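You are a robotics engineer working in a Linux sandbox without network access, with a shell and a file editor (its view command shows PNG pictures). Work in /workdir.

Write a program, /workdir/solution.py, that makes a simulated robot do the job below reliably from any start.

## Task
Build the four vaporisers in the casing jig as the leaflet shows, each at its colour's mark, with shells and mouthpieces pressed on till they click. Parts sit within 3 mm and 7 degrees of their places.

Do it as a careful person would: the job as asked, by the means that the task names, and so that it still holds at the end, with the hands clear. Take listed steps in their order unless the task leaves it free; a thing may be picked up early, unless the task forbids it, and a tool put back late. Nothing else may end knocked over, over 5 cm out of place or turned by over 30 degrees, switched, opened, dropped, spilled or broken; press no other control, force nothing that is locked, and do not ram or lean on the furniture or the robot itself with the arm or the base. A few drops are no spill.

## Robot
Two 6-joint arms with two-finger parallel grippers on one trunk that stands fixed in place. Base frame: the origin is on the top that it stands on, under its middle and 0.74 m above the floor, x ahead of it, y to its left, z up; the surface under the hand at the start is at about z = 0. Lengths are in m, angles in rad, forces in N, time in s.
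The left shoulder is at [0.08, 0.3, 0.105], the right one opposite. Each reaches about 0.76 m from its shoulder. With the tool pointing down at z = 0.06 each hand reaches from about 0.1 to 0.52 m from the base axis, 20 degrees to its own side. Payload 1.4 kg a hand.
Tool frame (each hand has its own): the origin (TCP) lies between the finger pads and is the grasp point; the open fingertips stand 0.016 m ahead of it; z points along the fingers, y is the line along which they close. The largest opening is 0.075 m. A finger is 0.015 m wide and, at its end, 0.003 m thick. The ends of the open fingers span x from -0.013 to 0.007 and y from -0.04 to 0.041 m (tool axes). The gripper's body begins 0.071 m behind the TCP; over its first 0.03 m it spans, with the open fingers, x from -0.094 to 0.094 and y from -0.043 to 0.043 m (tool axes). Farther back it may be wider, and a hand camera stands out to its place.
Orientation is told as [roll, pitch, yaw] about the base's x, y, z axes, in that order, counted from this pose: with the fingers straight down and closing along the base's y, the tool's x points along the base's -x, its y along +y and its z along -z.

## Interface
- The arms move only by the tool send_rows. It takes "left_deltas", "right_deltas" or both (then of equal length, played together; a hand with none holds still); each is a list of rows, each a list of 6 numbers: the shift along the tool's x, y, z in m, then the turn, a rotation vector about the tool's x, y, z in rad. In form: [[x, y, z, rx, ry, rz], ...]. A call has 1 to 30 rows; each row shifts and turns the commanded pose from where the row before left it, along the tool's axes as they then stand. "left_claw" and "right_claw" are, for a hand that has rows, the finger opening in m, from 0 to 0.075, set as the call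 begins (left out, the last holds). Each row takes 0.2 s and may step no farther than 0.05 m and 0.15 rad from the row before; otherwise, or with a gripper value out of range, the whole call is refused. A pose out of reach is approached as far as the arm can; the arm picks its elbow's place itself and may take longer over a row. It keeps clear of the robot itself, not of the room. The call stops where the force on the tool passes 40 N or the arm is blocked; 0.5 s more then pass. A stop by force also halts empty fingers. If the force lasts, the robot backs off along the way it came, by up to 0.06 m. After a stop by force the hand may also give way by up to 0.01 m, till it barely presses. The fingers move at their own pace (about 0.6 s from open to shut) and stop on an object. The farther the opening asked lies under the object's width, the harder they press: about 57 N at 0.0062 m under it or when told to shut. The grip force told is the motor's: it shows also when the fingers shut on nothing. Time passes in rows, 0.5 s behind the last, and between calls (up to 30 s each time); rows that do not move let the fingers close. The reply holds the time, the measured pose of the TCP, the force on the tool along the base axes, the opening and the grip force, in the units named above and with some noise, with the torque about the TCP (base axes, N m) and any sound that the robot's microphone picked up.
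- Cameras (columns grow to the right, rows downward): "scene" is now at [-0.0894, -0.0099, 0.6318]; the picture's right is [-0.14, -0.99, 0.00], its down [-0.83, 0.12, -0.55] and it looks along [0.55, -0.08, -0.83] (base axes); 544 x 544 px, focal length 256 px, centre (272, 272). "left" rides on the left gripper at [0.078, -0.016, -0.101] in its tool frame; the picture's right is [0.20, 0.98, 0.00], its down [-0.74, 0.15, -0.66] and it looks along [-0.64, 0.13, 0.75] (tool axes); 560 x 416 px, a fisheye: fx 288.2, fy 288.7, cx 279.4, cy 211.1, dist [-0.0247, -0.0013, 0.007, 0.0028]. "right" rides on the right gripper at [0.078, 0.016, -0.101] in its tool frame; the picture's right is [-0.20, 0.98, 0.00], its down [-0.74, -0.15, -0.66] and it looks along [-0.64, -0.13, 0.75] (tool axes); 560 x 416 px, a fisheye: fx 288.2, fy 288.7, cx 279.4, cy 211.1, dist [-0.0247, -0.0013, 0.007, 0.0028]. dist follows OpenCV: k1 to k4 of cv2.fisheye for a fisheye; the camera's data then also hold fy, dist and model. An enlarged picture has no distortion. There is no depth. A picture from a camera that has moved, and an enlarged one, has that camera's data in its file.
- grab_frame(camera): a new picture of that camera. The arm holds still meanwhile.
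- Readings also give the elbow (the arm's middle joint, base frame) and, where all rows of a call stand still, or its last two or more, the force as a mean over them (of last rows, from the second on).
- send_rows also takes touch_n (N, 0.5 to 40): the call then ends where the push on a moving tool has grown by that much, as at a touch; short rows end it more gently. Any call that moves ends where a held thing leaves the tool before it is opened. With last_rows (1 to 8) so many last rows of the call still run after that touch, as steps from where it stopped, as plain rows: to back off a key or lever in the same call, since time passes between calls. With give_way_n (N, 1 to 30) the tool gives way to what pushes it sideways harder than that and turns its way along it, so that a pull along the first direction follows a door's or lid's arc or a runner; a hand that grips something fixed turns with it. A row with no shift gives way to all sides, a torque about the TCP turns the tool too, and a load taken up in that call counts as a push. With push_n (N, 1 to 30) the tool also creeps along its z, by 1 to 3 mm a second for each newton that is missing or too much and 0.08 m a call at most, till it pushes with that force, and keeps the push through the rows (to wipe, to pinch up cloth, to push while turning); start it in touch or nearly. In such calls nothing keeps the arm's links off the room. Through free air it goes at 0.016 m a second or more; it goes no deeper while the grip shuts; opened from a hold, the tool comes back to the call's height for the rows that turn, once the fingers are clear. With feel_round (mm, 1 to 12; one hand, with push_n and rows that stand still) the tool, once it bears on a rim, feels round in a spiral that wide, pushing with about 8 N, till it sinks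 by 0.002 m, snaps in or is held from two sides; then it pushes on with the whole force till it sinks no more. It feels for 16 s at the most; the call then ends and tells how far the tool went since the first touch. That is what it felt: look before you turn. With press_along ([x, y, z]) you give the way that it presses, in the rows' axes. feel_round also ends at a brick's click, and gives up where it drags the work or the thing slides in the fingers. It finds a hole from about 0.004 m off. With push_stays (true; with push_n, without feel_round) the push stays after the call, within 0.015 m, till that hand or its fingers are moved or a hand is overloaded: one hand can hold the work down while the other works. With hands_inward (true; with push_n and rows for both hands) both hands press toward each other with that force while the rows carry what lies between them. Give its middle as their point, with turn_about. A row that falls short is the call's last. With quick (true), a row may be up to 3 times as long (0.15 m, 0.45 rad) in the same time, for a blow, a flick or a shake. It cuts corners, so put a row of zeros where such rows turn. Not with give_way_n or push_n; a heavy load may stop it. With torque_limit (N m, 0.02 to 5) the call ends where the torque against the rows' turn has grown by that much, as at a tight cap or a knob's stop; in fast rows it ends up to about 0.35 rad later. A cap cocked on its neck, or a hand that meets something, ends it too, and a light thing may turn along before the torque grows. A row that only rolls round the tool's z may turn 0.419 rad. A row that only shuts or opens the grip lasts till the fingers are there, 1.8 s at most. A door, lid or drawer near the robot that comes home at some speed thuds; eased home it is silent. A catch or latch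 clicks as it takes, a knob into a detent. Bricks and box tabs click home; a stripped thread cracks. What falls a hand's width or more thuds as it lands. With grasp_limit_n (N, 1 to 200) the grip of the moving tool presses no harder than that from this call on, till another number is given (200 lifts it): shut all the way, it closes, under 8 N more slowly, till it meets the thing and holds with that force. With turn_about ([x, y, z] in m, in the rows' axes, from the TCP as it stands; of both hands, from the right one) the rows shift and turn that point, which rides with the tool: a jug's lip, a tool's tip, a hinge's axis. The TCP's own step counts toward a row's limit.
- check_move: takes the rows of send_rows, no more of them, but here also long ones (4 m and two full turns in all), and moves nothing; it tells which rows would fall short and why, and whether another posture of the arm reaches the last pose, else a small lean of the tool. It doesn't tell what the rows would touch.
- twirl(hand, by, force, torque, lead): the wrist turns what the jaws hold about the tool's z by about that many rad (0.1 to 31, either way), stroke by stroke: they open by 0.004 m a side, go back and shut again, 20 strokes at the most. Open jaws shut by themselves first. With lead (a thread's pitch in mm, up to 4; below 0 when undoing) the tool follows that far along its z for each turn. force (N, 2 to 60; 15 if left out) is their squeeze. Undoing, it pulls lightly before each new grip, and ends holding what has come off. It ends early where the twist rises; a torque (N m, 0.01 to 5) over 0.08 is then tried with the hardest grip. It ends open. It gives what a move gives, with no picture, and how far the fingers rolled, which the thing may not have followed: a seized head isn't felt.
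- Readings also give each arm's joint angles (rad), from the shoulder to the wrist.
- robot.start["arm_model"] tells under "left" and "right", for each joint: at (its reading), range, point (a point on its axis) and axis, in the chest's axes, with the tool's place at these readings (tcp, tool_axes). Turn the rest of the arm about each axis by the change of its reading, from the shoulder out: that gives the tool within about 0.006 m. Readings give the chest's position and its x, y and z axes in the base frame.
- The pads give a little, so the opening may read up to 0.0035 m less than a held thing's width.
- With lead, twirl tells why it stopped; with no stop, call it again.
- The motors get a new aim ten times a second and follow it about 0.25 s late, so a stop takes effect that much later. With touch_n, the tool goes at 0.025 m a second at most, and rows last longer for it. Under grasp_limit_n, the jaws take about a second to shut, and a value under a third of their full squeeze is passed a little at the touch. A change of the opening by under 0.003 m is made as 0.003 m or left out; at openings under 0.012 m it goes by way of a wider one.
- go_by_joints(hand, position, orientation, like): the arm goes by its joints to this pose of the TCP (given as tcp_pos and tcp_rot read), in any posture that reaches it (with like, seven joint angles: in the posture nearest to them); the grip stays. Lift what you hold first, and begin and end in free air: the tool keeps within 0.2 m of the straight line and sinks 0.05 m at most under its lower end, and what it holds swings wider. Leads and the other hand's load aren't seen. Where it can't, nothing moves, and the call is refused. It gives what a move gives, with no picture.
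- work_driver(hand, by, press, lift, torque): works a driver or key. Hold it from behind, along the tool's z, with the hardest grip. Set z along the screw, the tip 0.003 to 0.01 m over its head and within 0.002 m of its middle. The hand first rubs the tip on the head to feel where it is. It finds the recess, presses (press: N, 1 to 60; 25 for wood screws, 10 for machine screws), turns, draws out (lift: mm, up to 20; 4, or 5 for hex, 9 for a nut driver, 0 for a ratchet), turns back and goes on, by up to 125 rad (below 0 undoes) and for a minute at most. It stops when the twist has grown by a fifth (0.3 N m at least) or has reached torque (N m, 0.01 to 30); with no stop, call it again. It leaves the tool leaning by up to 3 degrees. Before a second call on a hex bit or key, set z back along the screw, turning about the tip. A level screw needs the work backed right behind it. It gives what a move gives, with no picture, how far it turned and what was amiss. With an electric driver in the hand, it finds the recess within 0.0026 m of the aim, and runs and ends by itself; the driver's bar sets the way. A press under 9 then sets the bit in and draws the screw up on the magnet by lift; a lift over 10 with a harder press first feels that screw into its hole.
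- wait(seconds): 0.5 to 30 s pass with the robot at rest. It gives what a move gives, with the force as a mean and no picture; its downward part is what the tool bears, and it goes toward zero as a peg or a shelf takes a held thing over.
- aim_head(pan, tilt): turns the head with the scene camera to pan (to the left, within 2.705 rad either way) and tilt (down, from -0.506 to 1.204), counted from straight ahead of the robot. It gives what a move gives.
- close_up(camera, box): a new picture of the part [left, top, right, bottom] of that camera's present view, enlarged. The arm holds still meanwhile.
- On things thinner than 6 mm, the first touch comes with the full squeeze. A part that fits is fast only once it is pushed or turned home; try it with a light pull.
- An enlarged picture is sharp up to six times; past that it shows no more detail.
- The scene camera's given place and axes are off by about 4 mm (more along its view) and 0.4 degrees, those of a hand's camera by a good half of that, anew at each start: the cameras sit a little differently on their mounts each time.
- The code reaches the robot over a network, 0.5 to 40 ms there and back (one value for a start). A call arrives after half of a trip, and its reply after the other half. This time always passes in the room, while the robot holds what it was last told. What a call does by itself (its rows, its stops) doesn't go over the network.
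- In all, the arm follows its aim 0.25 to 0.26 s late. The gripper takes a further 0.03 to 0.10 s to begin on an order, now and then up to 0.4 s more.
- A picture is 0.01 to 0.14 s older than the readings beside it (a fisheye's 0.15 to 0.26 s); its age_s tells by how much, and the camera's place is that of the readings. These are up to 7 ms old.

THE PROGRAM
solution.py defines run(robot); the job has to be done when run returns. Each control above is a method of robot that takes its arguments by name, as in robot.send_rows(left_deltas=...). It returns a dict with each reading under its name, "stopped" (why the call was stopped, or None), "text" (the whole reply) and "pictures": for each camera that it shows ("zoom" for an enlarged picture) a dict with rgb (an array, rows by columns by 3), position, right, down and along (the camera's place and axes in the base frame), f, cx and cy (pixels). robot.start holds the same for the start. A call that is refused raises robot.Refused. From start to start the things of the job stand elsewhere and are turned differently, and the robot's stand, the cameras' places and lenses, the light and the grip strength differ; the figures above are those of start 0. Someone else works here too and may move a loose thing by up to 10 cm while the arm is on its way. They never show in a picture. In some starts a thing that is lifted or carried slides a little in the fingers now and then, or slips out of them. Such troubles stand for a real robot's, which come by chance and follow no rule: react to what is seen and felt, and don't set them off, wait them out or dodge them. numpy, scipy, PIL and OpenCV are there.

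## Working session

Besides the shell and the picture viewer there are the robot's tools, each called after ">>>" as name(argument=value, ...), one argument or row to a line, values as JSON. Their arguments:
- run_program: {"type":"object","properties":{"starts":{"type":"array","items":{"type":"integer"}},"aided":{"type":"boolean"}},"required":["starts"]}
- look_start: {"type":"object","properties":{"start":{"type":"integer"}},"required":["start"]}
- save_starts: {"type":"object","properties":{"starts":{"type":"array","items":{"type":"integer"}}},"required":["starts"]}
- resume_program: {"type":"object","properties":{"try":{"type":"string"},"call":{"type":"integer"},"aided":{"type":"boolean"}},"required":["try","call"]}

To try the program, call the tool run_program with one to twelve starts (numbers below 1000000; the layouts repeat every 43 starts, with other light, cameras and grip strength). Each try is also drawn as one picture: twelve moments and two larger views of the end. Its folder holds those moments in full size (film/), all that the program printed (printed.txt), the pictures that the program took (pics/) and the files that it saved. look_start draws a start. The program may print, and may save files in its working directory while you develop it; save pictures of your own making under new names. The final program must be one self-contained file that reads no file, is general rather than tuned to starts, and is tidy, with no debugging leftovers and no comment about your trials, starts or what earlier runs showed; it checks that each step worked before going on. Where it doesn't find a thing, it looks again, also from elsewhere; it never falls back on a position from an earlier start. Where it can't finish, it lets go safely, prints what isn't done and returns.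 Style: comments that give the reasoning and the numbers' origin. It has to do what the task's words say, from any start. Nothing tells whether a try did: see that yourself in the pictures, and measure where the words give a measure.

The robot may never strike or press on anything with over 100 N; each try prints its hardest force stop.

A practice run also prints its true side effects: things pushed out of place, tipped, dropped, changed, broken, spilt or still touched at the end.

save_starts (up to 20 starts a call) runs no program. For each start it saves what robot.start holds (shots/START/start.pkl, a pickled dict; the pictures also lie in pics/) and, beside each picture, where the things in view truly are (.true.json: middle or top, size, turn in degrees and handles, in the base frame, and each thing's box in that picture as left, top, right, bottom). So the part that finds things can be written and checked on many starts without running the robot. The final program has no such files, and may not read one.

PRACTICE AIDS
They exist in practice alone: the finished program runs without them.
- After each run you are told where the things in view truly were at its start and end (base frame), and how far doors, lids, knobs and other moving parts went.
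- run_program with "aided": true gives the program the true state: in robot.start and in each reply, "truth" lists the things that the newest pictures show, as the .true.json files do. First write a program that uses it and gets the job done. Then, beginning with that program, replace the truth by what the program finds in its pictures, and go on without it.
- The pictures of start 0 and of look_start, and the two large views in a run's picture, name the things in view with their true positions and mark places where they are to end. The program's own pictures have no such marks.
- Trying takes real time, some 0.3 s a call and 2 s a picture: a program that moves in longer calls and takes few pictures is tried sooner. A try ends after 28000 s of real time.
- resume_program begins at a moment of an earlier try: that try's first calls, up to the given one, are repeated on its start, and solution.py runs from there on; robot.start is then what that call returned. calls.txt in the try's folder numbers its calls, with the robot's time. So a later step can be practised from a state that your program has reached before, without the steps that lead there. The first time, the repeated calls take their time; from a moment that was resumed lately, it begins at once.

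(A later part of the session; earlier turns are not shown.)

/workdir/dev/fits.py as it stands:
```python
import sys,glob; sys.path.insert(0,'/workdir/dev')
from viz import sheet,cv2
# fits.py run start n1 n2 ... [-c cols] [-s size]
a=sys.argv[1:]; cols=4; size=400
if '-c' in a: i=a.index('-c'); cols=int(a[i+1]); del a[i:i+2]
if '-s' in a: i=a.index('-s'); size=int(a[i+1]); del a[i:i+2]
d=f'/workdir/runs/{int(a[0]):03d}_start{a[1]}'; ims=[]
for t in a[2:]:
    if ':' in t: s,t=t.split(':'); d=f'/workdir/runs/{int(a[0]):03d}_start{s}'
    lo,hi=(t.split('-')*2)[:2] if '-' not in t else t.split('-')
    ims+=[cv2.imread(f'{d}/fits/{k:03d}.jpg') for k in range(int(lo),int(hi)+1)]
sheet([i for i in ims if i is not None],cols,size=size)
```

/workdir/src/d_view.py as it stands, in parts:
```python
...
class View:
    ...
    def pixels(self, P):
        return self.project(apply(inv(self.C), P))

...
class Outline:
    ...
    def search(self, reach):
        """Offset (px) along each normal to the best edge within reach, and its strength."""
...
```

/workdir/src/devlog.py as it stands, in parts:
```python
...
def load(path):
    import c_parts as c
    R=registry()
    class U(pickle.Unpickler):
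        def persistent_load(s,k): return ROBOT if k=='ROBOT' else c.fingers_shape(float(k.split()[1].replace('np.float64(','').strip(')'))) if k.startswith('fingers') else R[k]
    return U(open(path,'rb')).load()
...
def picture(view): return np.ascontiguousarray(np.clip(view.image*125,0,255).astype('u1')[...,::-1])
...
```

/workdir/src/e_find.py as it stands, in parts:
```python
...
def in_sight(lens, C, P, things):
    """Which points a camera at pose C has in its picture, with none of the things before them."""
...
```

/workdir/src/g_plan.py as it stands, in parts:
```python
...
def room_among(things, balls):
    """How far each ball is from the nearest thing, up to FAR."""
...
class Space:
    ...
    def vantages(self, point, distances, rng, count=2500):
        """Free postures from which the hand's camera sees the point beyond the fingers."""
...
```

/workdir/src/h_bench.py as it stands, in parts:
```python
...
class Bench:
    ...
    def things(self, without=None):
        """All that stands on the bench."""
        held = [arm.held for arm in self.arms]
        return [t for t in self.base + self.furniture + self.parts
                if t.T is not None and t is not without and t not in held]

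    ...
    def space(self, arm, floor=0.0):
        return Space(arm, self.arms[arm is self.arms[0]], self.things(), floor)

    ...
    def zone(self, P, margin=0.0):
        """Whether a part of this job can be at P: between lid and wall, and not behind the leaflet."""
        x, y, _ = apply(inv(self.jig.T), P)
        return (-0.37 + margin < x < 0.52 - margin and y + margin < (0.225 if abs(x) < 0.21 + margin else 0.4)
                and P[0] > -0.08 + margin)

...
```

```bash
cd /workdir; export OMP_NUM_THREADS=1; cat > /tmp/t.py <<'E'
import sys; sys.path[:0]=['/workdir/src','/workdir/dev']
import devlog as dev, glob,time
from j_job import *
cks=sorted(glob.glob('/workdir/runs/018_start3/ck*.pkl')); job=dev.load(cks[-1])[0]
tag,view,parts,screens=dev.load('/workdir/runs/018_start3/fits/175.pkl')
job.parts=parts
self=job
cells = np.array([(x, y, 10 * MM) for x in np.arange(-0.06, 0.62, 0.02) for y in np.arange(-0.7, 0.7, 0.02)
                          if self.zone((x, y, 0)) and np.hypot(x - 0.06, abs(y) - 0.3) < 0.65])
cells = cells[room_among(self.things() + screens, np.c_[cells, np.zeros(len(cells))]) > 0]
vis=in_sight(view, view.C, cells, self.things() + screens)
im=dev.picture(view)
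for (u,v),s in zip(view.pixels(cells),vis): cv2.circle(im,(int(u),int(v)),3,(255,255,255) if s else (0,0,255),-1)
u,v=view.pixels(np.array([.13,-.38,.007])); cv2.circle(im,(int(u),int(v)),10,(0,255,255),2)
cv2.imwrite('/tmp/m.png',cv2.resize(im,None,fx=.7,fy=.7,interpolation=cv2.INTER_AREA))
for P in [(0.13,-.38,.01),(0.12,-.34,.01),(0.13,-.3,.01),(.1,-.42,.01),(.06,-.44,.01),(.15,-.45,.01)]:
    for fl in (HIGH,0.03):
        t=time.time(); print(P,fl,[len(self.space(a,fl).vantages(np.array(P),(0.21,0.3),self.rng)) for a in self.arms],round(time.time()-t,2))
E
python3 /tmp/t.py
```

```text
(0.13, -0.38, 0.01) 0.095 [0, 0] 0.02
(0.13, -0.38, 0.01) 0.03 [1, 0] 0.02
(0.12, -0.34, 0.01) 0.095 [1, 0] 0.03
(0.12, -0.34, 0.01) 0.03 [0, 0] 0.03
(0.13, -0.3, 0.01) 0.095 [9, 0] 0.04
(0.13, -0.3, 0.01) 0.03 [17, 0] 0.04
(0.1, -0.42, 0.01) 0.095 [0, 0] 0.02
(0.1, -0.42, 0.01) 0.03 [0, 0] 0.02
(0.06, -0.44, 0.01) 0.095 [0, 0] 0.01
(0.06, -0.44, 0.01) 0.03 [0, 0] 0.01
(0.15, -0.45, 0.01) 0.095 [0, 0] 0.02
(0.15, -0.45, 0.01) 0.03 [0, 18] 0.02
```

View /tmp/m.png

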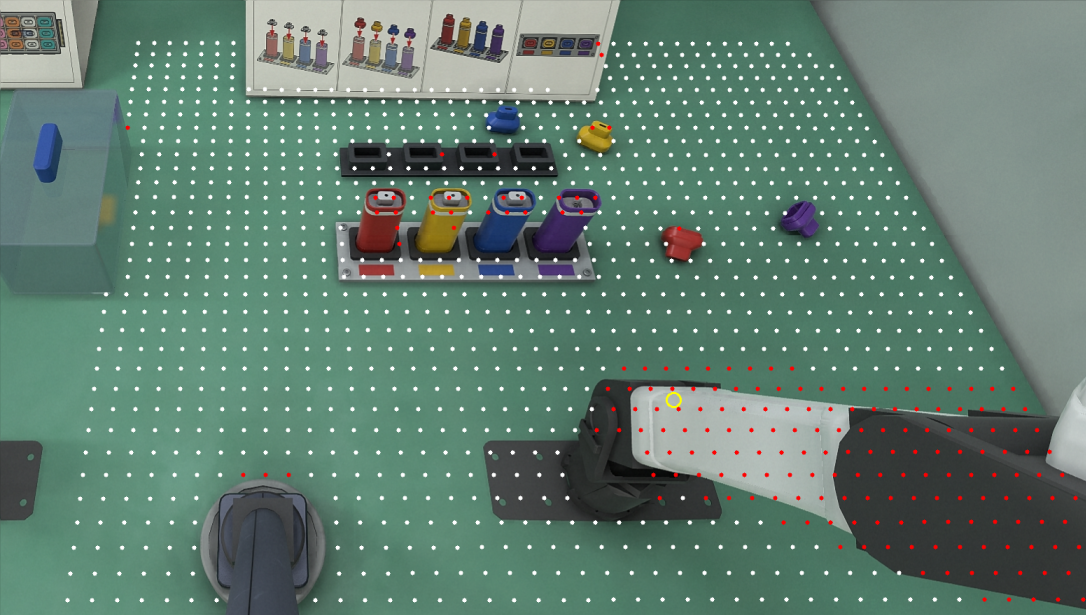

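```bash
cd /workdir; awk '$1>=204 && $1<=298' runs/018_start3/dev.txt | grep -vE "sink|CK" | cut -c1-150 | head -70; awk '$1>=222 && $1<=240' runs/018_start3/dev.txt | grep sink | head -20
```

```text
 204  356    jig (0.4 -0.5 0.5)mm (-0.0 -0.0 -0.1)deg sd (0.1 0.1 0.3)mm (0.1 0.2 0.1)deg
 204  356    #38 built sup 0.99 n 272 sup 0.84 n 190
 204  356    built (-0.0 0.2 -0.8)mm (0.3 -0.0 0.0)deg mark 0.00 [('red end cap', [0.303, -0.117, 0.015], 0, -90.0)]
 204  357 MOVE blue end cap right cost 0.7 width 24 height 8 lean 24 final
 209  365    #39 blue end cap sup 0.98 n 210
 209  365    sharp 0.81 surprise 1.7 (1.5 2.9 -0.1)mm (-0.5 -0.0 5.1)deg
 212  369    closing (0.0 0.4 0.2)mm (-0.2 -0.1 -0.0)deg [-2.7 -2.6  0. ]
 213  370    width 22.7 of 24.0 54.1 [0.45 0.1  0.82]
 215  375    in hand (-1.1 -0.3 -1.9)mm (-0.1 0.5 0.2)deg step (-1.1 -0.3 -1.9)mm (-0.1 0.5 0.2)deg sharp 0.81
 215  375    #40 held sup 0.99 n 193
 215  375    carry 16 rows, top 188
 219  387    jig (-0.1 -0.2 0.1)mm (-0.1 -0.0 -0.1)deg sd (0.0 0.2 0.2)mm (0.1 0.2 0.0)deg
 219  387    in hand (-1.3 -0.4 -1.7)mm (0.4 0.6 0.1)deg step (-0.2 -0.1 0.2)mm (0.5 0.1 -0.1)deg sharp 0.66
 219  387    #41 aim sup 0.99 n 329 sup 0.82 n 193
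 220  393    jig (-0.2 0.3 0.0)mm (-0.1 -0.1 -0.0)deg sd (0.0 0.3 0.2)mm (0.1 0.1 0.0)deg
 220  393    in hand (-1.4 -0.3 -1.7)mm (0.3 0.5 -0.0)deg step (-0.2 -0.1 0.3)mm (0.3 0.0 -0.2)deg sharp 0.60
 220  393    #42 aim sup 0.99 n 288 sup 0.80 n 193
 224  399    peck 0 (-0.2 -0.2 8.2)mm (0.0 -0.2 0.1)deg [-1.7  0.  -0.5]
 226  404    lowered True lip 5.9 (0.3 -0.1 4.4)mm (0.1 -0.2 0.3)deg [ 1.  -0.5  8.2]
 228  409    jig (-0.3 0.7 0.2)mm (-0.2 -0.1 0.1)deg sd (0.0 0.2 0.2)mm (0.1 0.1 0.0)deg
 228  409    still 0.76 0.58 37 moved 0.79 0.62 41 (-0.0 -0.1 0.2)mm (0.2 -0.1 0.1)deg
 228  409    in hand (-1.3 -0.3 -1.7)mm (0.3 0.6 -0.0)deg step (-0.2 -0.1 0.3)mm (0.4 0.1 -0.3)deg sharp 0.58
 228  409    #43 aim sup 0.99 n 294 sup 0.76 n 193
 231  413    peck 1 (-0.2 -0.6 8.1)mm (-0.3 0.2 -0.0)deg [0.7 0.  0.1]
 234  418    lowered True lip 5.9 (0.3 -1.1 3.8)mm (-0.4 0.2 0.0)deg [ 0.5 -1.3  7.8]
 236  423    jig (-0.1 0.0 0.0)mm (-0.0 -0.0 -0.1)deg sd (0.0 0.2 0.2)mm (0.1 0.1 0.0)deg
 236  424    still 0.76 0.57 36 moved 0.83 0.62 42 (0.0 -0.2 0.2)mm (0.5 0.0 0.0)deg
 236  424    in hand (-1.3 -0.4 -1.7)mm (0.3 0.7 -0.1)deg step (-0.2 -0.1 0.3)mm (0.4 0.2 -0.3)deg sharp 0.57
 236  424    #44 aim sup 0.99 n 291 sup 0.76 n 193
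 238  427    peck 2 (1.0 -0.6 7.6)mm (0.0 -0.1 -0.1)deg [-0.3  0.3  0.3]
 240  430    lowered True lip 5.9 (1.9 0.7 4.2)mm (0.3 -0.1 -0.3)deg [-0.5 -1.   6.7]
 245  439    peck 3 (-0.9 -0.7 8.6)mm (0.1 -0.2 0.1)deg [-0.9 -0.4 -0.6]
 248  444    lowered True lip 5.9 (-1.2 -0.1 4.7)mm (0.1 -0.2 0.0)deg [-0.2  0.6  8.9]
 249  449    jig (-0.2 0.6 0.1)mm (-0.1 -0.0 0.1)deg sd (0.0 0.2 0.2)mm (0.1 0.1 0.0)deg
 249  450    still 0.76 0.57 36 moved 0.77 0.60 39 (-0.0 -0.1 0.0)mm (0.2 -0.1 0.1)deg
 249  450    in hand (-1.3 -0.4 -1.7)mm (0.4 0.8 -0.1)deg step (-0.2 -0.1 0.3)mm (0.5 0.3 -0.3)deg sharp 0.57
 249  450    #45 aim sup 0.99 n 291 sup 0.76 n 193
 251  453    peck 4 (0.3 0.8 7.8)mm (-0.1 -0.1 -0.2)deg [0.3 0.1 1.2]
 253  456    lowered True lip 5.9 (0.4 1.8 4.2)mm (0.0 -0.2 -0.0)deg [1.5 0.5 7.4]
 256  460    peck 5 (-0.2 -0.8 8.3)mm (0.3 -0.1 -0.1)deg [-0.2  0.2  1.3]
 259  465    lowered True lip 5.9 (-0.2 -0.5 4.4)mm (0.5 -0.1 -0.1)deg [-0.5 -0.2  6.7]
 261  470    jig (-0.2 0.3 0.0)mm (-0.1 -0.0 0.0)deg sd (0.0 0.2 0.2)mm (0.1 0.1 0.0)deg
 261  470    still 0.76 0.57 36 moved 0.81 0.63 42 (0.0 -0.2 0.2)mm (0.3 -0.0 0.1)deg
 261  470    in hand (-1.3 -0.4 -1.7)mm (0.4 0.8 0.1)deg step (-0.1 -0.1 0.2)mm (0.5 0.3 -0.2)deg sharp 0.57
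 261  470    #46 aim sup 0.99 n 291 sup 0.76 n 193
 263  474    peck 6 (2.0 -0.4 8.4)mm (0.2 -0.1 0.1)deg [-1.3 -0.4 -0.3]
 266  479    lowered True lip 5.9 (2.3 1.1 4.0)mm (0.4 -0.1 0.0)deg [ 0.9 -1.5 12. ]
 269  484    peck 7 (-2.7 0.5 7.9)mm (0.0 0.3 0.1)deg [ 0.6 -0.6  0.5]
 271  488    lowered True lip 5.9 (-2.6 1.2 4.6)mm (0.0 0.3 0.1)deg [-0.3 -0.4  3.7]
 273  493    jig (-0.0 0.4 0.2)mm (-0.0 -0.0 0.0)deg sd (0.0 0.2 0.2)mm (0.1 0.1 0.0)deg
 273  494    in hand (-1.3 -0.3 -1.7)mm (0.3 0.9 -0.0)deg step (-0.1 -0.1 0.3)mm (0.3 0.4 -0.2)deg sharp 0.61
 273  494    #47 aim sup 1.00 n 289 sup 0.82 n 193
 276  499    peck 8 (1.0 1.2 7.2)mm (0.4 -0.0 0.2)deg [-1.5 -0.3 -0.8]
 279  504    lowered True lip 5.9 (1.0 1.0 4.2)mm (0.5 -0.0 0.1)deg [0.6 0.1 7.1]
 282  509    peck 9 (-1.2 -1.5 8.4)mm (-0.4 -0.2 -0.4)deg [ 1.2  1.3 -0.7]
 284  512    lowered True lip 5.9 (-2.1 -1.1 4.4)mm (-0.3 -0.1 -0.4)deg [-1.  -0.4  3.9]
 285  518    jig (-0.1 0.3 0.0)mm (-0.0 -0.0 0.0)deg sd (0.0 0.3 0.2)mm (0.1 0.1 0.0)deg
 285  518    still 0.77 0.61 40 moved 0.79 0.61 40 (-0.0 -0.0 0.0)mm (0.1 -0.2 0.0)deg
 285  518    in hand (-1.2 -0.3 -1.7)mm (0.3 1.0 -0.1)deg step (-0.1 -0.1 0.2)mm (0.4 0.6 -0.3)deg sharp 0.61
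 285  518    #48 aim sup 0.99 n 290 sup 0.77 n 193
 287  520    peck 10 (1.1 -1.6 8.3)mm (0.1 0.2 0.0)deg [ 0.3 -1.3 -0.3]
 290  525    lowered True lip 5.9 (1.2 -0.7 4.0)mm (0.2 0.3 0.1)deg [-1.3 -0.9  8.1]
 293  531    peck 11 (-1.5 1.3 7.7)mm (-0.2 -0.1 -0.2)deg [-0.3 -0.2 -1.3]
 295  535    lowered True lip 5.9 (-1.6 0.6 4.2)mm (-0.2 -0.2 -0.2)deg [-1.1 -0.3  4.6]
 298  539 TROUBLE the blue end cap does not go home
 298  543 REPLAN blue end cap right cost 1.7 width 24 height 0 lean 24 via tilt 0 at [295.  25.]
 298  543    carry 16 rows, top 156
 225  401       sink 3.0 (0.7 0.5 -0.9)mm (0.2 0.0 0.2)deg [-0.5  0.   0.6]
 226  402       sink 4.5 (0.5 0.4 -3.0)mm (0.2 0.1 0.3)deg [-0.4 -0.4  2.1]
 226  404       sink 6.0 (0.2 0.3 -3.5)mm (0.2 0.1 0.3)deg [ 1.  -0.5  8.2]
 232  415       sink 3.0 (0.8 0.2 -2.4)mm (-0.2 -0.3 -0.0)deg [ 0.1 -0.4  1.2]
 233  417       sink 4.5 (1.2 0.2 -3.8)mm (-0.2 -0.4 0.0)deg [0.3 0.2 0. ]
 234  418       sink 6.0 (1.0 0.4 -4.1)mm (-0.2 -0.4 0.0)deg [ 0.5 -1.3  7.8]
 239  429       sink 3.0 (-0.8 0.2 -2.9)mm (0.1 0.2 -0.1)deg [ 0.4 -0.4  0.6]
 240  430       sink 4.5 (-0.8 0.7 -3.7)mm (0.1 0.3 -0.3)deg [-0.5 -1.   6.7]
```

```bash
cd /workdir; cat > dev/stats.py <<'E'
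"""python3 dev/stats.py RUN : per-move summary"""
import sys,re,glob,collections
run=sys.argv[1]; pat=sys.argv[2] if len(sys.argv)>2 else ''
for f in sorted(glob.glob(f'/workdir/runs/{run}_start*/dev.txt')):
    rows=[]; cur=None
    for l in open(f):
        t=l[10:].strip()
        if t.startswith('MOVE'):
            m=re.match(r'MOVE (.*) (left|right) cost (\S+) width (\d+) height (\d+) lean (\d+) (final|via tilt \d+)',t)
            cur=[l[:4],m[1][-10:].split()[-1][:5],m[2][0],'w'+m[4],'a'+m[6],m[7].replace('via tilt ','t')]; rows.append(cur); st=0
        elif cur is None: pass
        elif t.startswith('in hand') and st==0: st=1; cur.append('H'+re.search(r'\(.*?\)mm \(.*?\)',t)[0].replace('mm ',''))
        elif t.startswith('lowered'): cur.append('L%s%s'%(t.split()[1][0],re.search(r'\((.*?)\)',t)[1].split()[2]))
        elif t.startswith('built ('): cur.append('B'+re.search(r'\(.*?\)mm \(.*?\)',t)[0].replace('mm ',''))
        elif t.startswith('TROUBLE'): cur.append('TROUBLE')
        elif t.startswith('REPLAN'): cur.append('REPLAN')
        elif 'heard' in t: cur.append(t.split()[-1])
    for r in rows:
        s=' '.join(r)
        if re.search(pat,s): print(f.split('start')[1].split('/')[0],s[:200])
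E
python3 dev/stats.py 018 | sort -s -k3,3
```

```text
0   93 cap r w24 a0 final H(-0.7 -0.2 -0.6)(-0.2 -0.3 -0.0) LT0.6 B(-0.4 0.2 -0.3)(0.1 -0.4 0.1)
0  120 cap l w24 a0 final H(0.6 0.4 -0.0)(-0.2 0.5 -0.1) LT0.4 B(-0.1 -0.3 -0.6)(-0.0 0.1 -0.2)
0  152 cap l w24 a6 final H(-0.7 0.4 0.2)(-1.2 -0.8 -0.1) LT-0.4 B(0.4 -0.4 -0.6)(0.2 0.1 0.1)
0  182 cap r w24 a12 final H(-0.7 -0.3 -0.1)(0.2 0.2 0.0) LT2.3 B(-0.6 0.1 -0.6)(0.0 -0.2 0.2)
1  104 cap l w24 a0 final H(-0.5 0.0 -0.4)(2.3 -1.3 -0.3) LT1.3 B(0.5 0.1 -0.4)(-0.0 0.4 -1.5)
1  135 cap l w24 a0 final H(-1.1 0.2 -0.4)(-0.1 -0.6 -0.1) LT-0.4 B(0.3 0.3 -0.4)(-0.1 0.3 -0.7)
1  164 cap l w24 a12 final H(-1.9 0.2 -0.7)(-0.4 -0.4 0.2) LT2.6 B(-0.1 0.4 -0.4)(-0.1 0.4 0.4)
1  194 cap l w38 a24 t0 TROUBLE
1  214 cap l w38 a0 final TROUBLE
1  228 cap l w38 a36 t0 TROUBLE
1  252 cap l w24 a0 final H(-0.2 0.3 -0.8)(0.1 0.1 -0.2) LT0.9 B(0.3 -0.1 -0.5)(0.0 0.2 -0.5)
2   82 cap r w24 a0 final H(-1.1 -0.2 -0.5)(-0.2 -1.1 -0.1) LT-0.2 B(-0.1 0.0 -0.6)(-0.0 -0.1 -0.3)
2  113 cap l w38 a0 final H(-1.4 0.2 -0.5)(-0.3 -1.1 -0.2) LT0.6 B(-0.4 0.3 -0.2)(0.1 -0.6 -0.6)
2  145 cap l w24 a0 final H(-1.0 0.3 -0.2)(-0.5 -0.7 0.1) LT0.3 B(-0.1 -0.0 -0.6)(0.1 0.2 0.1)
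2  171 cap l w24 a24 final H(-0.9 0.2 -0.6)(-0.3 0.6 -0.0) TROUBLE B(-0.1 0.8 0.2)(-0.1 0.0 -1.0) B(0.2 0.2 0.4)(-0.2 -0.0 -1.0)
2  201 cap l w20 a18 final H(0.1 0.5 -1.5)(-0.4 0.4 0.0) LT-1.9 B(0.0 -0.1 -0.5)(0.0 0.4 -0.1)
3  126 cap r w24 a6 final H(-0.5 -0.2 -0.9)(-0.3 0.4 0.4) LT2.4 B(0.0 0.3 -0.4)(0.2 -0.4 -1.0)
3  154 cap r w24 a0 final H(-0.5 -0.2 -0.2)(-0.3 -0.5 -0.0) LT0.2 B(-0.1 0.2 -0.3)(0.1 -0.4 0.2)
3  179 cap r w24 a18 final H(-1.0 -0.1 -0.6)(-0.0 0.3 0.3) LT1.8 B(-0.0 0.2 -0.8)(0.3 -0.0 0.0)
3  204 cap r w24 a24 final H(-1.1 -0.3 -1.9)(-0.1 0.5 0.2) LT4.4 LT3.8 LT4.2 LT4.7 LT4.2 LT4.4 LT4.0 LT4.6 LT4.2 LT4.4 LT4.0 LT4.2 TROUBLE REPLAN
3  339 cap r w38 a0 final H(-0.9 -0.2 -0.7)(0.4 0.1 -0.4) LT0.7 B(-0.0 -0.0 -0.4)(-0.0 0.1 -0.2)
0  215 core r w18 a12 final H(-0.6 0.7 -0.3)(-0.5 0.0 0.4) LT-0.4 B(0.5 0.2 0.2)(0.1 0.1 -0.3)
0  256 core r w18 a12 final H(-0.5 0.6 -0.1)(-0.4 -0.0 0.3) LT0.1 B(0.4 0.2 0.5)(0.1 0.0 -0.1)
0  295 core r w32 a12 final H(-1.1 -0.2 -0.2)(0.3 -0.2 -0.2) LT-0.0 B(0.9 0.2 0.4)(-0.1 -0.1 -0.4)
0  335 core l w18 a66 t0 H(0.2 -1.0 0.2)(0.4 0.1 -0.8)
0  364 core r w18 a12 final H(-0.3 -0.2 0.5)(0.3 0.1 -0.1) LT-0.2 B(0.2 0.0 0.4)(0.1 -0.1 0.3)
1  287 core l w18 a12 final H(-0.2 -1.0 -0.5)(0.9 0.1 -0.2) LT0.1 B(0.0 -0.1 0.0)(0.4 -0.3 0.2)
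1  324 core r w18 a18 final H(-0.5 -0.9 -1.1)(1.0 0.1 0.2) LT-0.9 B(-0.1 -1.0 0.6)(0.1 -0.3 -0.5)
1  362 core l w32 a18 final H(-0.1 0.8 -1.0)(-0.9 0.1 0.0) LT-0.8 B(-0.5 0.3 0.6)(0.2 0.1 -0.2)
1  400 core l w18 a72 t0 H(-0.9 0.2 -0.8)(0.1 -0.1 0.3)
1  432 core r w18 a12 final H(-0.6 -0.1 -0.2)(0.0 0.1 -0.4) LT-0.7 B(0.3 0.2 0.3)(0.1 -0.2 -0.1)
2  233 core l w18 a12 final H(0.4 -0.2 0.6)(0.1 0.0 0.2) LT0.1 B(-0.1 -0.1 0.1)(0.4 -0.3 0.1)
2  269 core l w18 a12 final H(-0.9 -0.5 1.6)(0.6 -0.7 0.1) LT0.2 B(0.1 -0.1 0.6)(0.2 -0.1 -0.1)
2  305 core r w18 a12 final H(-1.1 -1.1 -0.3)(1.2 -0.3 -0.3) LT14.4 LT14.1 LT1.2 B(0.1 -0.5 0.5)(0.2 -0.1 0.2)
2  356 core l w32 a6 final H(0.6 -0.1 0.0)(-0.1 0.3 -0.2) LT-0.4 B(-0.7 0.0 0.2)(0.5 0.0 -0.4)
3  391 core r w18 a12 final H(-0.2 0.3 -0.0)(-0.1 0.2 0.0) LT-0.3 B(-0.1 -0.5 0.5)(0.2 -0.2 -0.4)
3  427 core r w32 a12 final H(0.5 -0.2 0.2)(0.4 -0.2 0.0) LT-0.2 B(-0.6 0.3 0.3)(0.2 -0.1 -0.6)
3  462 core r w32 a18 final
3  470 core r w18 a18 final H(0.6 0.6 -1.0)(-0.3 0.4 -0.2) LT0.1 B(-0.2 -0.2 0.6)(0.0 0.1 0.6)
3  509 core r w32 a66 t0 H(0.6 -0.1 0.2)(-0.9 -0.5 -0.7) TROUBLE
3  586 core r w18 a12 final H(0.7 -0.7 0.0)(0.8 -0.0 -0.1) LT-0.7 B(0.0 -0.1 0.7)(0.2 -0.4 0.4)
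0  906 mouth r w38 a60 t24 H(-0.7 -0.2 -0.3)(0.1 0.2 0.1)
0  948 mouth r w10 a12 final H(-0.2 -0.8 0.6)(1.7 -0.4 0.1) LT-0.8 snap B(-0.4 0.3 -0.7)(-0.2 0.1 -1.0)
0  994 mouth r w38 a72 t24 H(-1.4 -0.3 -0.1)(0.2 -0.2 -0.3)
0 1041 mouth r w10 a12 final H(-0.6 -0.3 0.5)(0.5 -0.7 0.4) LT-0.7 snap B(0.0 -0.2 -1.1)(0.1 0.2 -0.2)
0 1080 mouth r w38 a72 t24 H(-1.3 -0.3 -0.4)(0.1 -0.3 -0.2)
0 1118 mouth l w10 a12 final H(-0.6 0.2 0.5)(-0.2 -0.5 -0.2) LT1.0 snap B(0.2 0.1 -1.1)(0.2 -0.1 2.0)
0 1156 mouth r w38 a96 t111 H(-0.4 -0.2 0.0)(0.4 0.2 -0.2)
0 1182 mouth r w38 a60 t24 H(-0.8 -0.2 -0.2)(0.1 -0.1 -0.1)
0 1209 mouth r w38 a114 t111 H(-0.4 -0.2 -0.4)(0.4 -0.0 -0.1)
0 1240 mouth r w38 a60 t24 H(-1.3 -0.2 0.0)(0.4 0.5 0.2)
0 1270 mouth r w10 a12 final H(-0.2 -0.1 0.4)(-0.1 -0.6 0.3) LT0.2 snap B(0.4 -1.1 -0.7)(-0.9 -0.2 0.4)
1  948 mouth r w38 a60 t24 H(-0.6 -0.3 -0.1)(-0.8 1.6 0.4)
1  996 mouth r w10 a12 final H(0.2 -0.3 0.8)(0.1 -0.7 0.1) LT-0.7 snap B(-0.5 -0.0 -1.0)(-0.2 0.3 -1.2)
1 1046 mouth r w38 a60 t24 H(-1.1 -0.4 -0.4)(1.1 -0.1 0.1)
1 1095 mouth l w10 a12 final
1 1119 mouth l w10 a12 final H(-0.3 -0.0 0.2)(0.4 -0.5 0.2) LT-0.2 snap B(-0.2 -0.6 -0.9)(-0.2 -0.0 1.0)
1 1156 mouth r w38 a120 t111 H(-0.2 -0.1 0.6)(-0.3 -0.5 0.4)
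1 1192 mouth r w38 a72 t24 H(0.3 -0.2 0.6)(0.1 0.7 0.4)
1 1230 mouth l w10 a12 final H(-1.1 0.0 0.5)(0.1 -0.8 -0.1) LT0.9 snap B(0.2 -0.1 -1.2)(0.2 -0.2 2.6)
1 1268 mouth r w38 a114 t111 H(-0.8 -0.2 -0.2)(-0.3 0.2 0.6)
1 1297 mouth r w38 a60 t24 TROUBLE
1 1318 mouth r w38 a72 t24 H(0.3 -0.3 0.3)(0.2 0.7 0.1)
1 1343 mouth r w10 a12 final H(0.6 -0.2 1.0)(-0.0 -0.5 0.4) LT-0.1 snap B(0.1 -1.0 -0.7)(-0.6 -0.1 0.5)
2 1113 mouth l w38 a60 t24 H(-1.7 0.1 -0.5)(-0.1 0.0 0.6)
2 1166 mouth r w10 a12 final H(-1.1 -0.3 0.2)(0.5 -0.5 -0.0) LT0.3 snap B(0.1 0.2 -1.0)(-0.3 0.2 -1.1)
2 1224 mouth r w38 a72 t24 H(-0.2 -0.3 0.7)(0.2 0.3 -0.2)
2 1275 mouth r w10 a12 final H(-1.0 -0.2 0.3)(0.3 -0.7 0.5) LT0.2 snap B(0.0 0.2 -0.8)(-0.4 0.1 -0.6)
2 1318 mouth r w38 a60 t24 H(-1.1 -0.3 -0.6)(0.2 -0.1 -0.0)
2 1355 mouth l w10 a12 final H(1.0 0.9 2.8)(-2.0 -0.4 0.2) LT0.2 snap B(0.5 -0.5 -0.6)(-0.3 0.2 1.5)
2 1396 mouth r w38 a162 t111 H(-0.6 -0.2 -0.3)(0.1 0.7 0.0)
2 1425 mouth l w38 a60 t24 H(-1.6 0.1 -0.2)(-0.0 0.1 -0.4)
2 1464 mouth l w10 a12 final H(1.1 -0.8 2.9)(1.7 -0.0 -0.9) LT-0.5 snap B(1.2 0.0 -0.8)(0.1 -0.1 1.3)
3 1349 mouth r w10 a12 final H(-2.0 0.1 0.0)(-0.0 -1.1 0.0) LT0.8 snap B(0.3 -0.5 -0.8)(-0.3 -0.0 -1.2)
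3 1383 mouth r w10 a12 final H(-1.2 0.1 0.1)(-0.1 -0.7 0.3) LT-0.0 snap B(-0.5 0.2 -0.8)(-0.1 0.3 -0.9)
3 1411 mouth r w38 a60 t24 H(-0.7 -0.2 -0.4)(0.5 0.2 0.2)
3 1439 mouth r w10 a12 final H(0.2 -0.5 1.3)(1.2 0.3 0.1) LT2.8 LT1.4 snap B(-0.4 -0.1 -1.1)(0.1 -0.0 -1.6)
0  766 seal l w10 a12 final H(1.2 -0.0 0.8)(-0.6 1.7 -0.1) LF1.5 B(-0.0 -0.4 0.4)(-0.2 -0.4 1.8)
0  803 seal r w10 a12 final H(-0.1 0.0 0.1)(0.8 0.1 0.1) LF2.4 B(-0.2 0.9 0.6)(0.4 0.5 -1.5)
0  840 seal r w10 a6 final H(0.5 0.1 0.9)(0.3 0.5 0.0) LF3.1 B(0.3 -0.1 0.1)(-0.3 0.4 -0.2)
0  871 seal r w16 a0 final H(0.1 0.0 0.1)(0.5 1.4 0.2) LF1.9 B(1.3 -0.2 0.1)(0.5 -0.2 0.6)
1  820 seal l w10 a12 final H(-0.2 -0.1 -0.7)(-0.3 0.7 0.1) LF3.3 B(-0.8 -0.5 0.1)(0.4 -0.3 2.9)
1  854 seal l w10 a12 final H(-0.3 0.1 -0.5)(-0.6 -0.6 0.0) LF3.2 B(-0.4 -1.0 0.1)(-0.0 -0.4 -0.2)
1  883 seal l w10 a24 final H(-2.3 -0.1 -0.7)(-0.9 -0.8 -0.3) LF2.5 B(0.2 -0.3 1.0)(0.2 -0.3 0.5)
1  913 seal r w10 a6 final H(0.3 -0.0 -0.1)(0.4 0.3 -0.1) LF1.1 B(-0.0 -0.4 0.3)(0.6 0.3 2.6)
2  952 seal l w10 a6 final H(-0.5 0.0 -0.7)(-0.4 -0.1 -0.3) LF3.2 B(0.1 -0.7 0.2)(0.1 -0.6 2.7)
2  987 seal l w10 a0 final H(-0.2 0.1 -0.7)(-1.0 0.0 -0.3) LF2.6 B(0.4 -0.3 0.3)(-0.0 -0.5 1.5)
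2 1024 seal r w10 a12 final H(-0.6 -0.1 -0.7)(0.4 -0.0 0.8) LF3.2 B(0.2 0.2 0.1)(-0.2 0.6 0.1)
2 1056 seal r w16 a18 t0 H(-0.8 0.1 -0.7)(0.1 2.3 -0.6)
2 1082 seal r w10 a6 final H(-0.4 0.1 0.5)(0.4 -0.3 0.3) LF3.7 B(0.4 -0.3 -0.0)(-0.2 0.4 -0.5)
3 1092 seal r w10 a6 final H(0.5 0.1 -0.3)(0.5 0.8 -0.3) LF1.9 B(-0.4 -0.0 0.6)(0.3 -0.0 -1.5)
3 1122 seal r w10 a12 final H(-0.6 -0.1 -1.3)(0.5 -0.7 -0.5) LF2.1 B(0.9 -0.5 0.5)(0.2 0.3 -2.8)
3 1153 seal r w10 a6 final H(0.1 0.3 -0.2)(-0.0 -1.2 -0.2) LF2.9 B(0.5 -0.1 0.3)(-0.6 -0.3 -0.6) TROUBLE TROUBLE TROUBLE TROUBLE
0  408 shell l w24 a12 final H(-0.2 0.3 0.4)(-0.2 -0.1 -0.1) LF58.3 LT-0.7 snap B(-0.0 0.2 -0.9)(-0.0 0.5 0.4)
0  469 shell r w38 a54 t0 H(-0.5 -0.5 -0.4)(0.1 0.0 0.4)
0  510 shell r w24 a12 final TROUBLE TROUBLE
0  534 shell l w24 a18 final H(-0.5 0.2 0.3)(0.1 -0.2 0.3) LF57.5 LT-0.9 snap B(1.0 -0.0 -0.7)(-0.1 0.2 0.7)
0  586 shell l w38 a48 t0 H(-0.2 -0.2 -0.1)(0.6 0.1 0.0)
0  619 shell l w24 a12 final H(-0.7 -1.4 -1.0)(1.5 -0.2 -0.1) LF58.8 LT-1.2 snap B(0.1 0.6 -1.2)(0.1 0.5 1.9)
0  664 shell l w38 a84 t90 H(-0.2 0.1 -0.5)(-0.2 0.1 0.1)
0  686 shell r w38 a42 t0 H(0.2 -0.2 0.2)(0.2 1.2 -0.3)
0  718 shell r w24 a12 final H(-0.2 -1.2 -0.1)(1.1 0.0 0.4) LF57.1 LT-0.6 snap B(0.3 -0.5 -1.2)(0.1 -0.5 0.3)
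1  477 shell l w24 a12 final H(-0.3 0.2 -0.4)(-0.1 0.1 0.0) LF58.2 LT-0.1 snap B(0.2 0.1 -0.7)(-0.2 0.5 -0.5)
1  529 shell l w38 a60 t0 H(-0.7 0.0 -0.3)(-0.2 0.0 0.3)
1  565 shell l w24 a12 final H(-0.5 0.1 -1.1)(0.2 0.2 -0.0) LF56.9 LT-0.1 snap B(-0.2 -0.5 -0.9)(-0.0 0.4 0.1)
1  610 shell l w38 a54 t0 H(0.2 0.2 -0.4)(-0.1 0.0 0.0)
1  646 shell r w24 a12 final H(-1.2 -0.1 -0.5)(-0.2 -0.1 -0.6) LF58.5 LT-0.8 snap B(0.5 -0.6 -1.3)(0.0 -1.1 1.1)
1  695 shell r w38 a42 t0 H(1.6 -1.0 3.2)(0.8 3.0 0.0) TROUBLE TROUBLE
1  768 shell l w24 a12 final H(-0.2 0.3 -0.2)(-0.2 -0.2 -0.1) LF57.7 LT-0.6 snap B(-0.3 -0.3 -1.2)(0.0 0.6 2.2)
2  402 shell l w38 a12 final H(-0.4 0.5 -0.2)(-0.3 -0.0 0.1) LF59.8 LT5.3 LT4.4 LT-1.7 snap B(-0.0 0.2 -1.2)(-0.5 -0.2 1.2)
2  482 shell l w38 a54 t0 H(0.4 0.6 -2.4)(-0.4 -0.9 -0.3)
2  517 shell r w24 a12 final H(-0.4 0.2 -1.0)(-0.6 -0.1 -0.2) thud TROUBLE
2  553 shell l w38 a48 t0 H(-0.9 0.5 -0.1)(-0.4 -0.8 -0.2)
2  586 shell r w24 a12 final H(0.4 0.7 0.3)(-1.1 0.0 -0.1) LF57.8 LT3.8 LT-1.1 snap B(0.2 -0.1 -1.2)(-0.3 -0.5 -0.5)
2  666 shell r w38 a132 t90 H(-1.2 -0.3 0.9)(-0.0 -0.1 -0.4)
2  700 shell l w38 a66 t0 TROUBLE
2  716 shell l w38 a72 t0 H(-1.0 0.2 0.4)(0.5 -0.5 0.4)
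2  744 shell l w24 a12 final H(-0.5 -0.4 -0.2)(0.6 0.1 0.5) LF58.2 LT5.3 LT5.0 LT-0.8 snap B(0.4 -0.1 -0.7)(0.0 0.4 0.4)
2  817 shell l w38 a102 t90 H(-0.3 -0.0 -0.7)(-0.2 -0.1 0.0) REPLAN
2  847 shell r w38 a48 t0 H(-1.7 0.4 -1.4)(-0.3 -0.3 -0.5)
2  888 shell r w24 a12 final H(-0.8 1.5 -1.1)(-1.8 -0.1 0.2) LF59.4 LT4.8 LT4.5 snap B(0.2 -0.3 -1.1)(-0.2 -0.5 -0.1)
3  635 shell r w38 a48 t0 H(0.0 0.0 0.0)(0.0 0.0 0.0) REPLAN
3  676 shell r w24 a12 final H(-1.0 -1.8 -0.8)(1.8 -0.1 0.1) LF57.9 LT-0.4 snap B(0.5 -0.2 -1.1)(0.2 -0.5 -0.3)
3  719 shell l w38 a48 t0 H(-0.0 -0.3 -1.0)(0.0 -0.3 0.5) REPLAN
3  768 shell r w24 a12 final H(-0.8 -0.3 -1.9)(0.4 -0.3 0.8) LF59.9 LT-1.1 snap B(-0.2 -0.3 -1.7)(-0.4 -0.6 -1.7)
3  817 shell r w38 a84 t90 H(-1.3 0.5 -0.2)(-0.1 0.1 -0.5)
3  839 shell r w38 a60 t0 H(-0.9 0.8 -0.3)(-0.3 0.1 -0.8)
3  873 shell r w38 a12 final H(-0.2 -0.0 -0.3)(-0.1 -0.0 -0.3) LF58.6 LT6.3 LT6.2 LT-1.6 snap B(-0.4 0.2 -1.1)(-0.8 0.2 -0.7)
3  935 shell l w38 a108 t90
3  943 shell l w38 a120 t90 H(-0.6 0.6 -0.8)(0.1 0.2 0.4)
3  965 shell r w38 a66 t0 H(-0.2 -0.0 -0.5)(-0.3 0.1 -0.3)
3  992 shell r w38 a12 final H(-0.6 0.0 -0.6)(-0.2 -0.1 -0.4) LF58.8 LT5.9 LT0.2 snap B(-0.4 -0.4 -1.4)(-0.7 0.2 0.2)
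```

```bash
cd /workdir; awk '$1>=194 && $1<=262' runs/018_start1/dev.txt | grep -vE "sink|CK" | cut -c1-260 | head -50; echo; awk '$1>=510 && $1<=540' runs/018_start0/dev.txt | grep -vE "sink|CK" | cut -c1-260 | head -24
```

```text
 194  355    jig (0.4 -0.2 0.5)mm (-0.0 0.0 0.1)deg sd (0.1 0.1 0.3)mm (0.1 0.2 0.1)deg
 194  355    #35 built sup 1.00 n 302 sup 0.87 n 192
 194  355    built (-0.1 0.4 -0.4)mm (-0.1 0.4 0.4)deg mark 0.00 [('purple end cap', [0.303, -0.103, 0.015], 0, 90.0)]
 194  358 MOVE blue end cap left cost 2.4 width 38 height 8 lean 24 via tilt 0 at [190.  70.]
 204  374    #36 blue end cap sup 1.00 n 233
 204  374    sharp 0.88 surprise 1.0 (-0.2 1.1 -0.7)mm (-0.1 -0.3 0.1)deg
 206  375    ! left hand out of reach, approached as far as the arm can: row 4 (row 4: the arm would meet the robot's body; short by 0.008 m and 0.0 rad)
 206  376    width 51.4 of 38.0 0.1 [ 0.   1.1 -0.1]
 209  379 TROUBLE the fingers missed the blue end cap
 214  394 jig support 0.9829093345737668
 214  394 rack 0.8685964521284482 (0.6 0.0 -0.1)mm (-0.0 -0.0 -0.0)deg
 214  394 leaflet 0.9509803921568627 (4.0 -0.1 -0.0)mm (0.0 -0.0 -0.0)deg
 214  394 lid 0.9999798649928243 (1.1 1.7 0.1)mm (0.0 -0.0 -0.1)deg
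 214  395    #37 scene; missing []
 214  398 MOVE blue end cap left cost 3.6 width 38 height 8 lean 0 final
 223  406    ! left hand out of reach, approached as far as the arm can: row 16 (row 16: the arm would meet the robot's body; short by 0.014 m and 0.052 rad)
 223  407    ! left hand out of reach, approached as far as the arm can: row 1 (row 1: the arm would meet the robot's body; short by 0.003 m and 0.017 rad)
 223  407 TROUBLE the left arm stopped on its way: out of reach
 228  417 jig support 0.9828978520520213
 228  417 rack 0.8685732024380699 (0.6 0.0 -0.1)mm (-0.0 -0.0 -0.0)deg
 228  417 leaflet 0.9509803921568627 (4.0 -0.1 -0.0)mm (0.0 -0.0 -0.0)deg
 228  417 lid 0.9665069820401572 (1.1 1.7 0.1)mm (0.0 -0.0 -0.1)deg
 228  417    doubt core 0.59 132 (1.1 -0.1 -1.2)mm (0.4 0.2 -0.5)deg
 228  418    #38 scene; missing []
 228  422 MOVE blue end cap left cost 6.7 width 38 height 8 lean 36 via tilt 0 at [190. 160.]
 240  437    #39 blue end cap sup 0.89 n 223
 240  437    sharp 0.81 surprise 3.0 (-0.3 1.1 -3.3)mm (4.5 3.0 -0.2)deg
 242  438    width 51.0 of 38.0 0.0 [  1.  -13.2  22.7]
 244  441 TROUBLE the fingers missed the blue end cap
 252  456 jig support 0.9828956268520975
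 252  456 rack 0.8670325073271397 (0.6 0.0 -0.1)mm (-0.0 -0.0 -0.0)deg
 252  456 leaflet 0.9509803921568627 (4.0 -0.1 -0.0)mm (0.0 -0.0 -0.0)deg
 252  456 lid 0.9664303762281042 (1.1 1.7 0.1)mm (0.0 -0.0 -0.1)deg
 252  456    doubt core 0.59 131 (1.1 -0.2 -1.2)mm (0.4 0.2 -0.3)deg
 252  457    #40 scene; missing []
 252  457 MOVE blue end cap left cost 2.3 width 24 height 8 lean 0 final
 259  464    #41 blue end cap sup 0.93 n 224
 259  464    sharp 0.81 surprise 2.3 (0.9 1.1 1.9)mm (-3.7 -2.3 0.3)deg
 261  466    closing (0.1 -0.1 -0.4)mm (-0.0 -0.5 0.1)deg [1.2 0.  0.3]
 262  467    width 22.7 of 24.0 51.2 [ 0.31 -0.19 -0.03]

 510  888    ! right hand out of reach, approached as far as the arm can: row 2 (row 2: the arm would meet the robot's body; short by 0.007 m and 0.0 rad)
 510  889    ! right hand out of reach, approached as far as the arm can: row 1 (row 1: the arm would meet the robot's body; short by 0.004 m and 0.0 rad)
 510  891    #76 blue shell sup 0.87 n 279
 510  891    sharp 0.76 surprise 0.7 (-0.3 -1.2 -0.2)mm (0.2 0.1 0.2)deg
 510  900 MOVE blue shell right cost 0.5 width 24 height 48 lean 12 final
 521  912    ! right hand out of reach, approached as far as the arm can: row 1 (row 1: the arm would meet the robot's body; short by 0.008 m and 0.07 rad)
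 522  913 TROUBLE the right arm stopped on its way: out of reach
 527  924 TROUBLE no free way for the right arm
 534  939 jig support 0.9759827589114917
 534  939 rack 0.9353830400900238 (0.2 -0.1 -0.2)mm (-0.0 -0.0 0.0)deg
 534  939 leaflet 1.0 (4.2 15.1 -0.4)mm (0.0 0.0 -0.7)deg
 534  939 lid 0.9989230038299962 (-0.1 -0.2 -0.0)mm (0.0 -0.0 0.0)deg
 534  939    #77 scene; missing []
 534  948 MOVE blue shell left cost 1.7 width 24 height 48 lean 18 final
```

```bash
cd /workdir; export OMP_NUM_THREADS=1; python3 dev/fits.py 018 1 36 39 41 -c 3 -s 450; cat > dev/rep.py <<'E'
"""python3 dev/rep.py RUN START T0 T1 : readings"""
import sys,pickle,glob; sys.path.insert(0,'/workdir/src')
from f_arm import *
np.set_printoptions(precision=1,suppress=True,linewidth=200)
f=open(glob.glob(f'/workdir/runs/{sys.argv[1]}_start{sys.argv[2]}/replies.pkl')[0],'rb')
while True:
    try: calls,h,aim,r=pickle.load(f)
    except EOFError: break
    if float(sys.argv[3])<=r['clock']<=float(sys.argv[4]):
        P=np.array(r[h+'_tcp_pos']); q=np.array(r[h+'_joint angles'])
        print(calls,'%.1f'%r['clock'],h[0],P*1e3,'lead',(aim[:3,3]-P)*1e3,'F',np.array(r[h+'_ft_force']),'w %.1f'%(r[h+'_gripper_width']*1e3),' '.join('%.2f'%x for x in q),r['stopped'] or '')
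E
python3 dev/rep.py 018 1 200 245; python3 dev/rep.py 018 0 500 528
```

```text
124 204.1 l [163.1 278.9  53.4] lead [ 2.2 -0.7 -0.1] F [ 0.3 -0.5  1.1] w 51.4 0.62 -0.07 0.00 2.35 1.27 1.72 -0.43 
126 205.5 l [160.7 287.   34.5] lead [  0.3   1.9 -10. ] F [-0.1 -0.3  1.3] w 51.4 0.59 -0.05 0.00 2.42 1.18 1.74 -0.44 
127 206.4 l [164.8 283.4  37.3] lead [-0.6  0.2  1.7] F [ 0.   1.1 -0.1] w 51.4 0.59 -0.04 0.00 2.40 1.19 1.73 -0.44 
128 207.2 l [164.8 283.4  37.3] lead [-0.6  0.2  1.7] F [ 0.1  0.3 -0.2] w 51.4 0.59 -0.04 0.00 2.40 1.19 1.73 -0.44 
129 208.9 l [171.4 272.7  67.7] lead [-1.   0.   0.9] F [ 0.4  0.  -0.4] w 51.4 0.62 -0.06 0.00 2.28 1.33 1.72 -0.41 
130 213.4 l [333.8 300.2 460.8] lead [ 2.  -2.3 -1.2] F [1.2 0.3 1.1] w 51.4 -0.02 -0.46 0.00 1.30 0.92 1.55 0.01 
141 222.6 l [170.2 292.9  61.8] lead [-14.7   1.2  -8.5] F [0.8 0.4 1. ] w 51.4 0.30 -0.55 0.00 2.47 1.20 1.55 -0.73 
142 223.3 l [170.2 292.9  61.8] lead [ 8.1 -0.1  7.3] F [ 0.3 -0.1  0.8] w 51.4 0.30 -0.55 0.00 2.47 1.20 1.55 -0.73 
143 226.6 l [336.  296.6 457.8] lead [-0.2  1.3  1.8] F [ 0.1  0.  -1. ] w 51.4 0.00 -0.45 0.00 1.31 0.92 1.56 0.01 
154 240.1 l [168.6 272.1  50.1] lead [ 0.9 -0.1 -0.9] F [-0.5 -0.6 -0.2] w 51.4 0.68 0.19 0.00 2.25 1.32 1.77 -0.33 
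156 241.7 l [162.7 284.   25.2] lead [-0.1  2.3 -5.3] F [  1.  -13.2  22.7] w 51.0 0.67 0.30 0.00 2.31 1.23 1.80 -0.32 
157 242.5 l [162.6 284.   25.2] lead [-0.   2.3 -5.3] F [  1.3 -11.7  22.1] w 51.0 0.67 0.30 0.00 2.31 1.23 1.80 -0.32 
158 244.2 l [173.8 268.7  44.1] lead [-0.7 -0.4  0.3] F [0.6 0.4 0.1] w 51.4 0.69 0.31 0.00 2.21 1.34 1.79 -0.30 
350 502.0 r [201.  153.8 102.7] lead [-2.1 -0.  -1.2] F [-0.2 -0.2 -0.4] w 37.1 1.62 0.79 0.00 1.26 1.14 2.55 -1.57 
352 503.2 r [198.9 153.4  78.5] lead [-2.6  0.4  0.1] F [0.3 0.3 0.6] w 37.1 1.62 0.82 0.00 1.30 1.08 2.55 -1.56 
353 504.2 r [197.  152.8  76.3] lead [-0.7  1.1  0.3] F [-0.2 -0.4  1.3] w 37.1 1.63 0.82 0.00 1.31 1.08 2.55 -1.55 
354 505.1 r [197.7 152.7  75.9] lead [-1.4  1.2 -0.8] F [0.7 0.5 0.9] w 36.7 1.63 0.82 0.00 1.31 1.07 2.55 -1.55 
355 506.0 r [198.7 152.3  75.6] lead [-2.5  1.6 -2. ] F [-1.6  1.3  1.2] w 36.7 1.62 0.82 0.00 1.32 1.06 2.56 -1.56 
356 506.9 r [198.7 152.4  75.3] lead [-2.5  1.5 -3.2] F [-0.8 -2.   2.6] w 36.7 1.62 0.82 0.00 1.32 1.06 2.56 -1.56 
357 507.6 r [197.5 152.3  76.2] lead [-1.4  0.5 -0.8] F [ 0.5 -1.4 -0.8] w 36.7 1.63 0.82 0.00 1.31 1.07 2.57 -1.55 
358 508.6 r [197.7 152.3  76.1] lead [-1.6  0.5 -0.7] F [ 0.1 -0.3 -0.1] w 51.9 1.63 0.82 0.00 1.31 1.07 2.57 -1.55 
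359 509.5 r [194.  151.4  78.7] lead [-23.9   1.6  15.4] F [ 0.6 -0.4 -1. ] w 51.9 1.64 0.82 0.00 1.31 1.09 2.57 -1.54 
360 510.2 r [193.6 151.3  78.7] lead [ 2.5  1.5 -3.3] F [ 0.3  0.4 -0.7] w 51.9 1.64 0.82 0.00 1.31 1.09 2.57 -1.53 
362 521.2 r [193.1 151.7  79. ] lead [ 18.7 -13.   12.4] F [-0.1 -0.4  0.1] w 37.8 1.64 0.82 0.00 1.31 1.09 2.57 -1.53 
363 521.9 r [193.7 151.7  80.4] lead [-0.1 -0.4 -1.7] F [-0.9  1.6  0.4] w 37.8 1.64 0.82 0.00 1.30 1.10 2.57 -1.53 
364 526.9 r [182.6 150.3 127.7] lead [-0.8  0.7 -0.2] F [-0.2  0.1 -0.3] w 37.8 1.66 0.79 0.00 1.18 1.30 2.57 -1.49 
```

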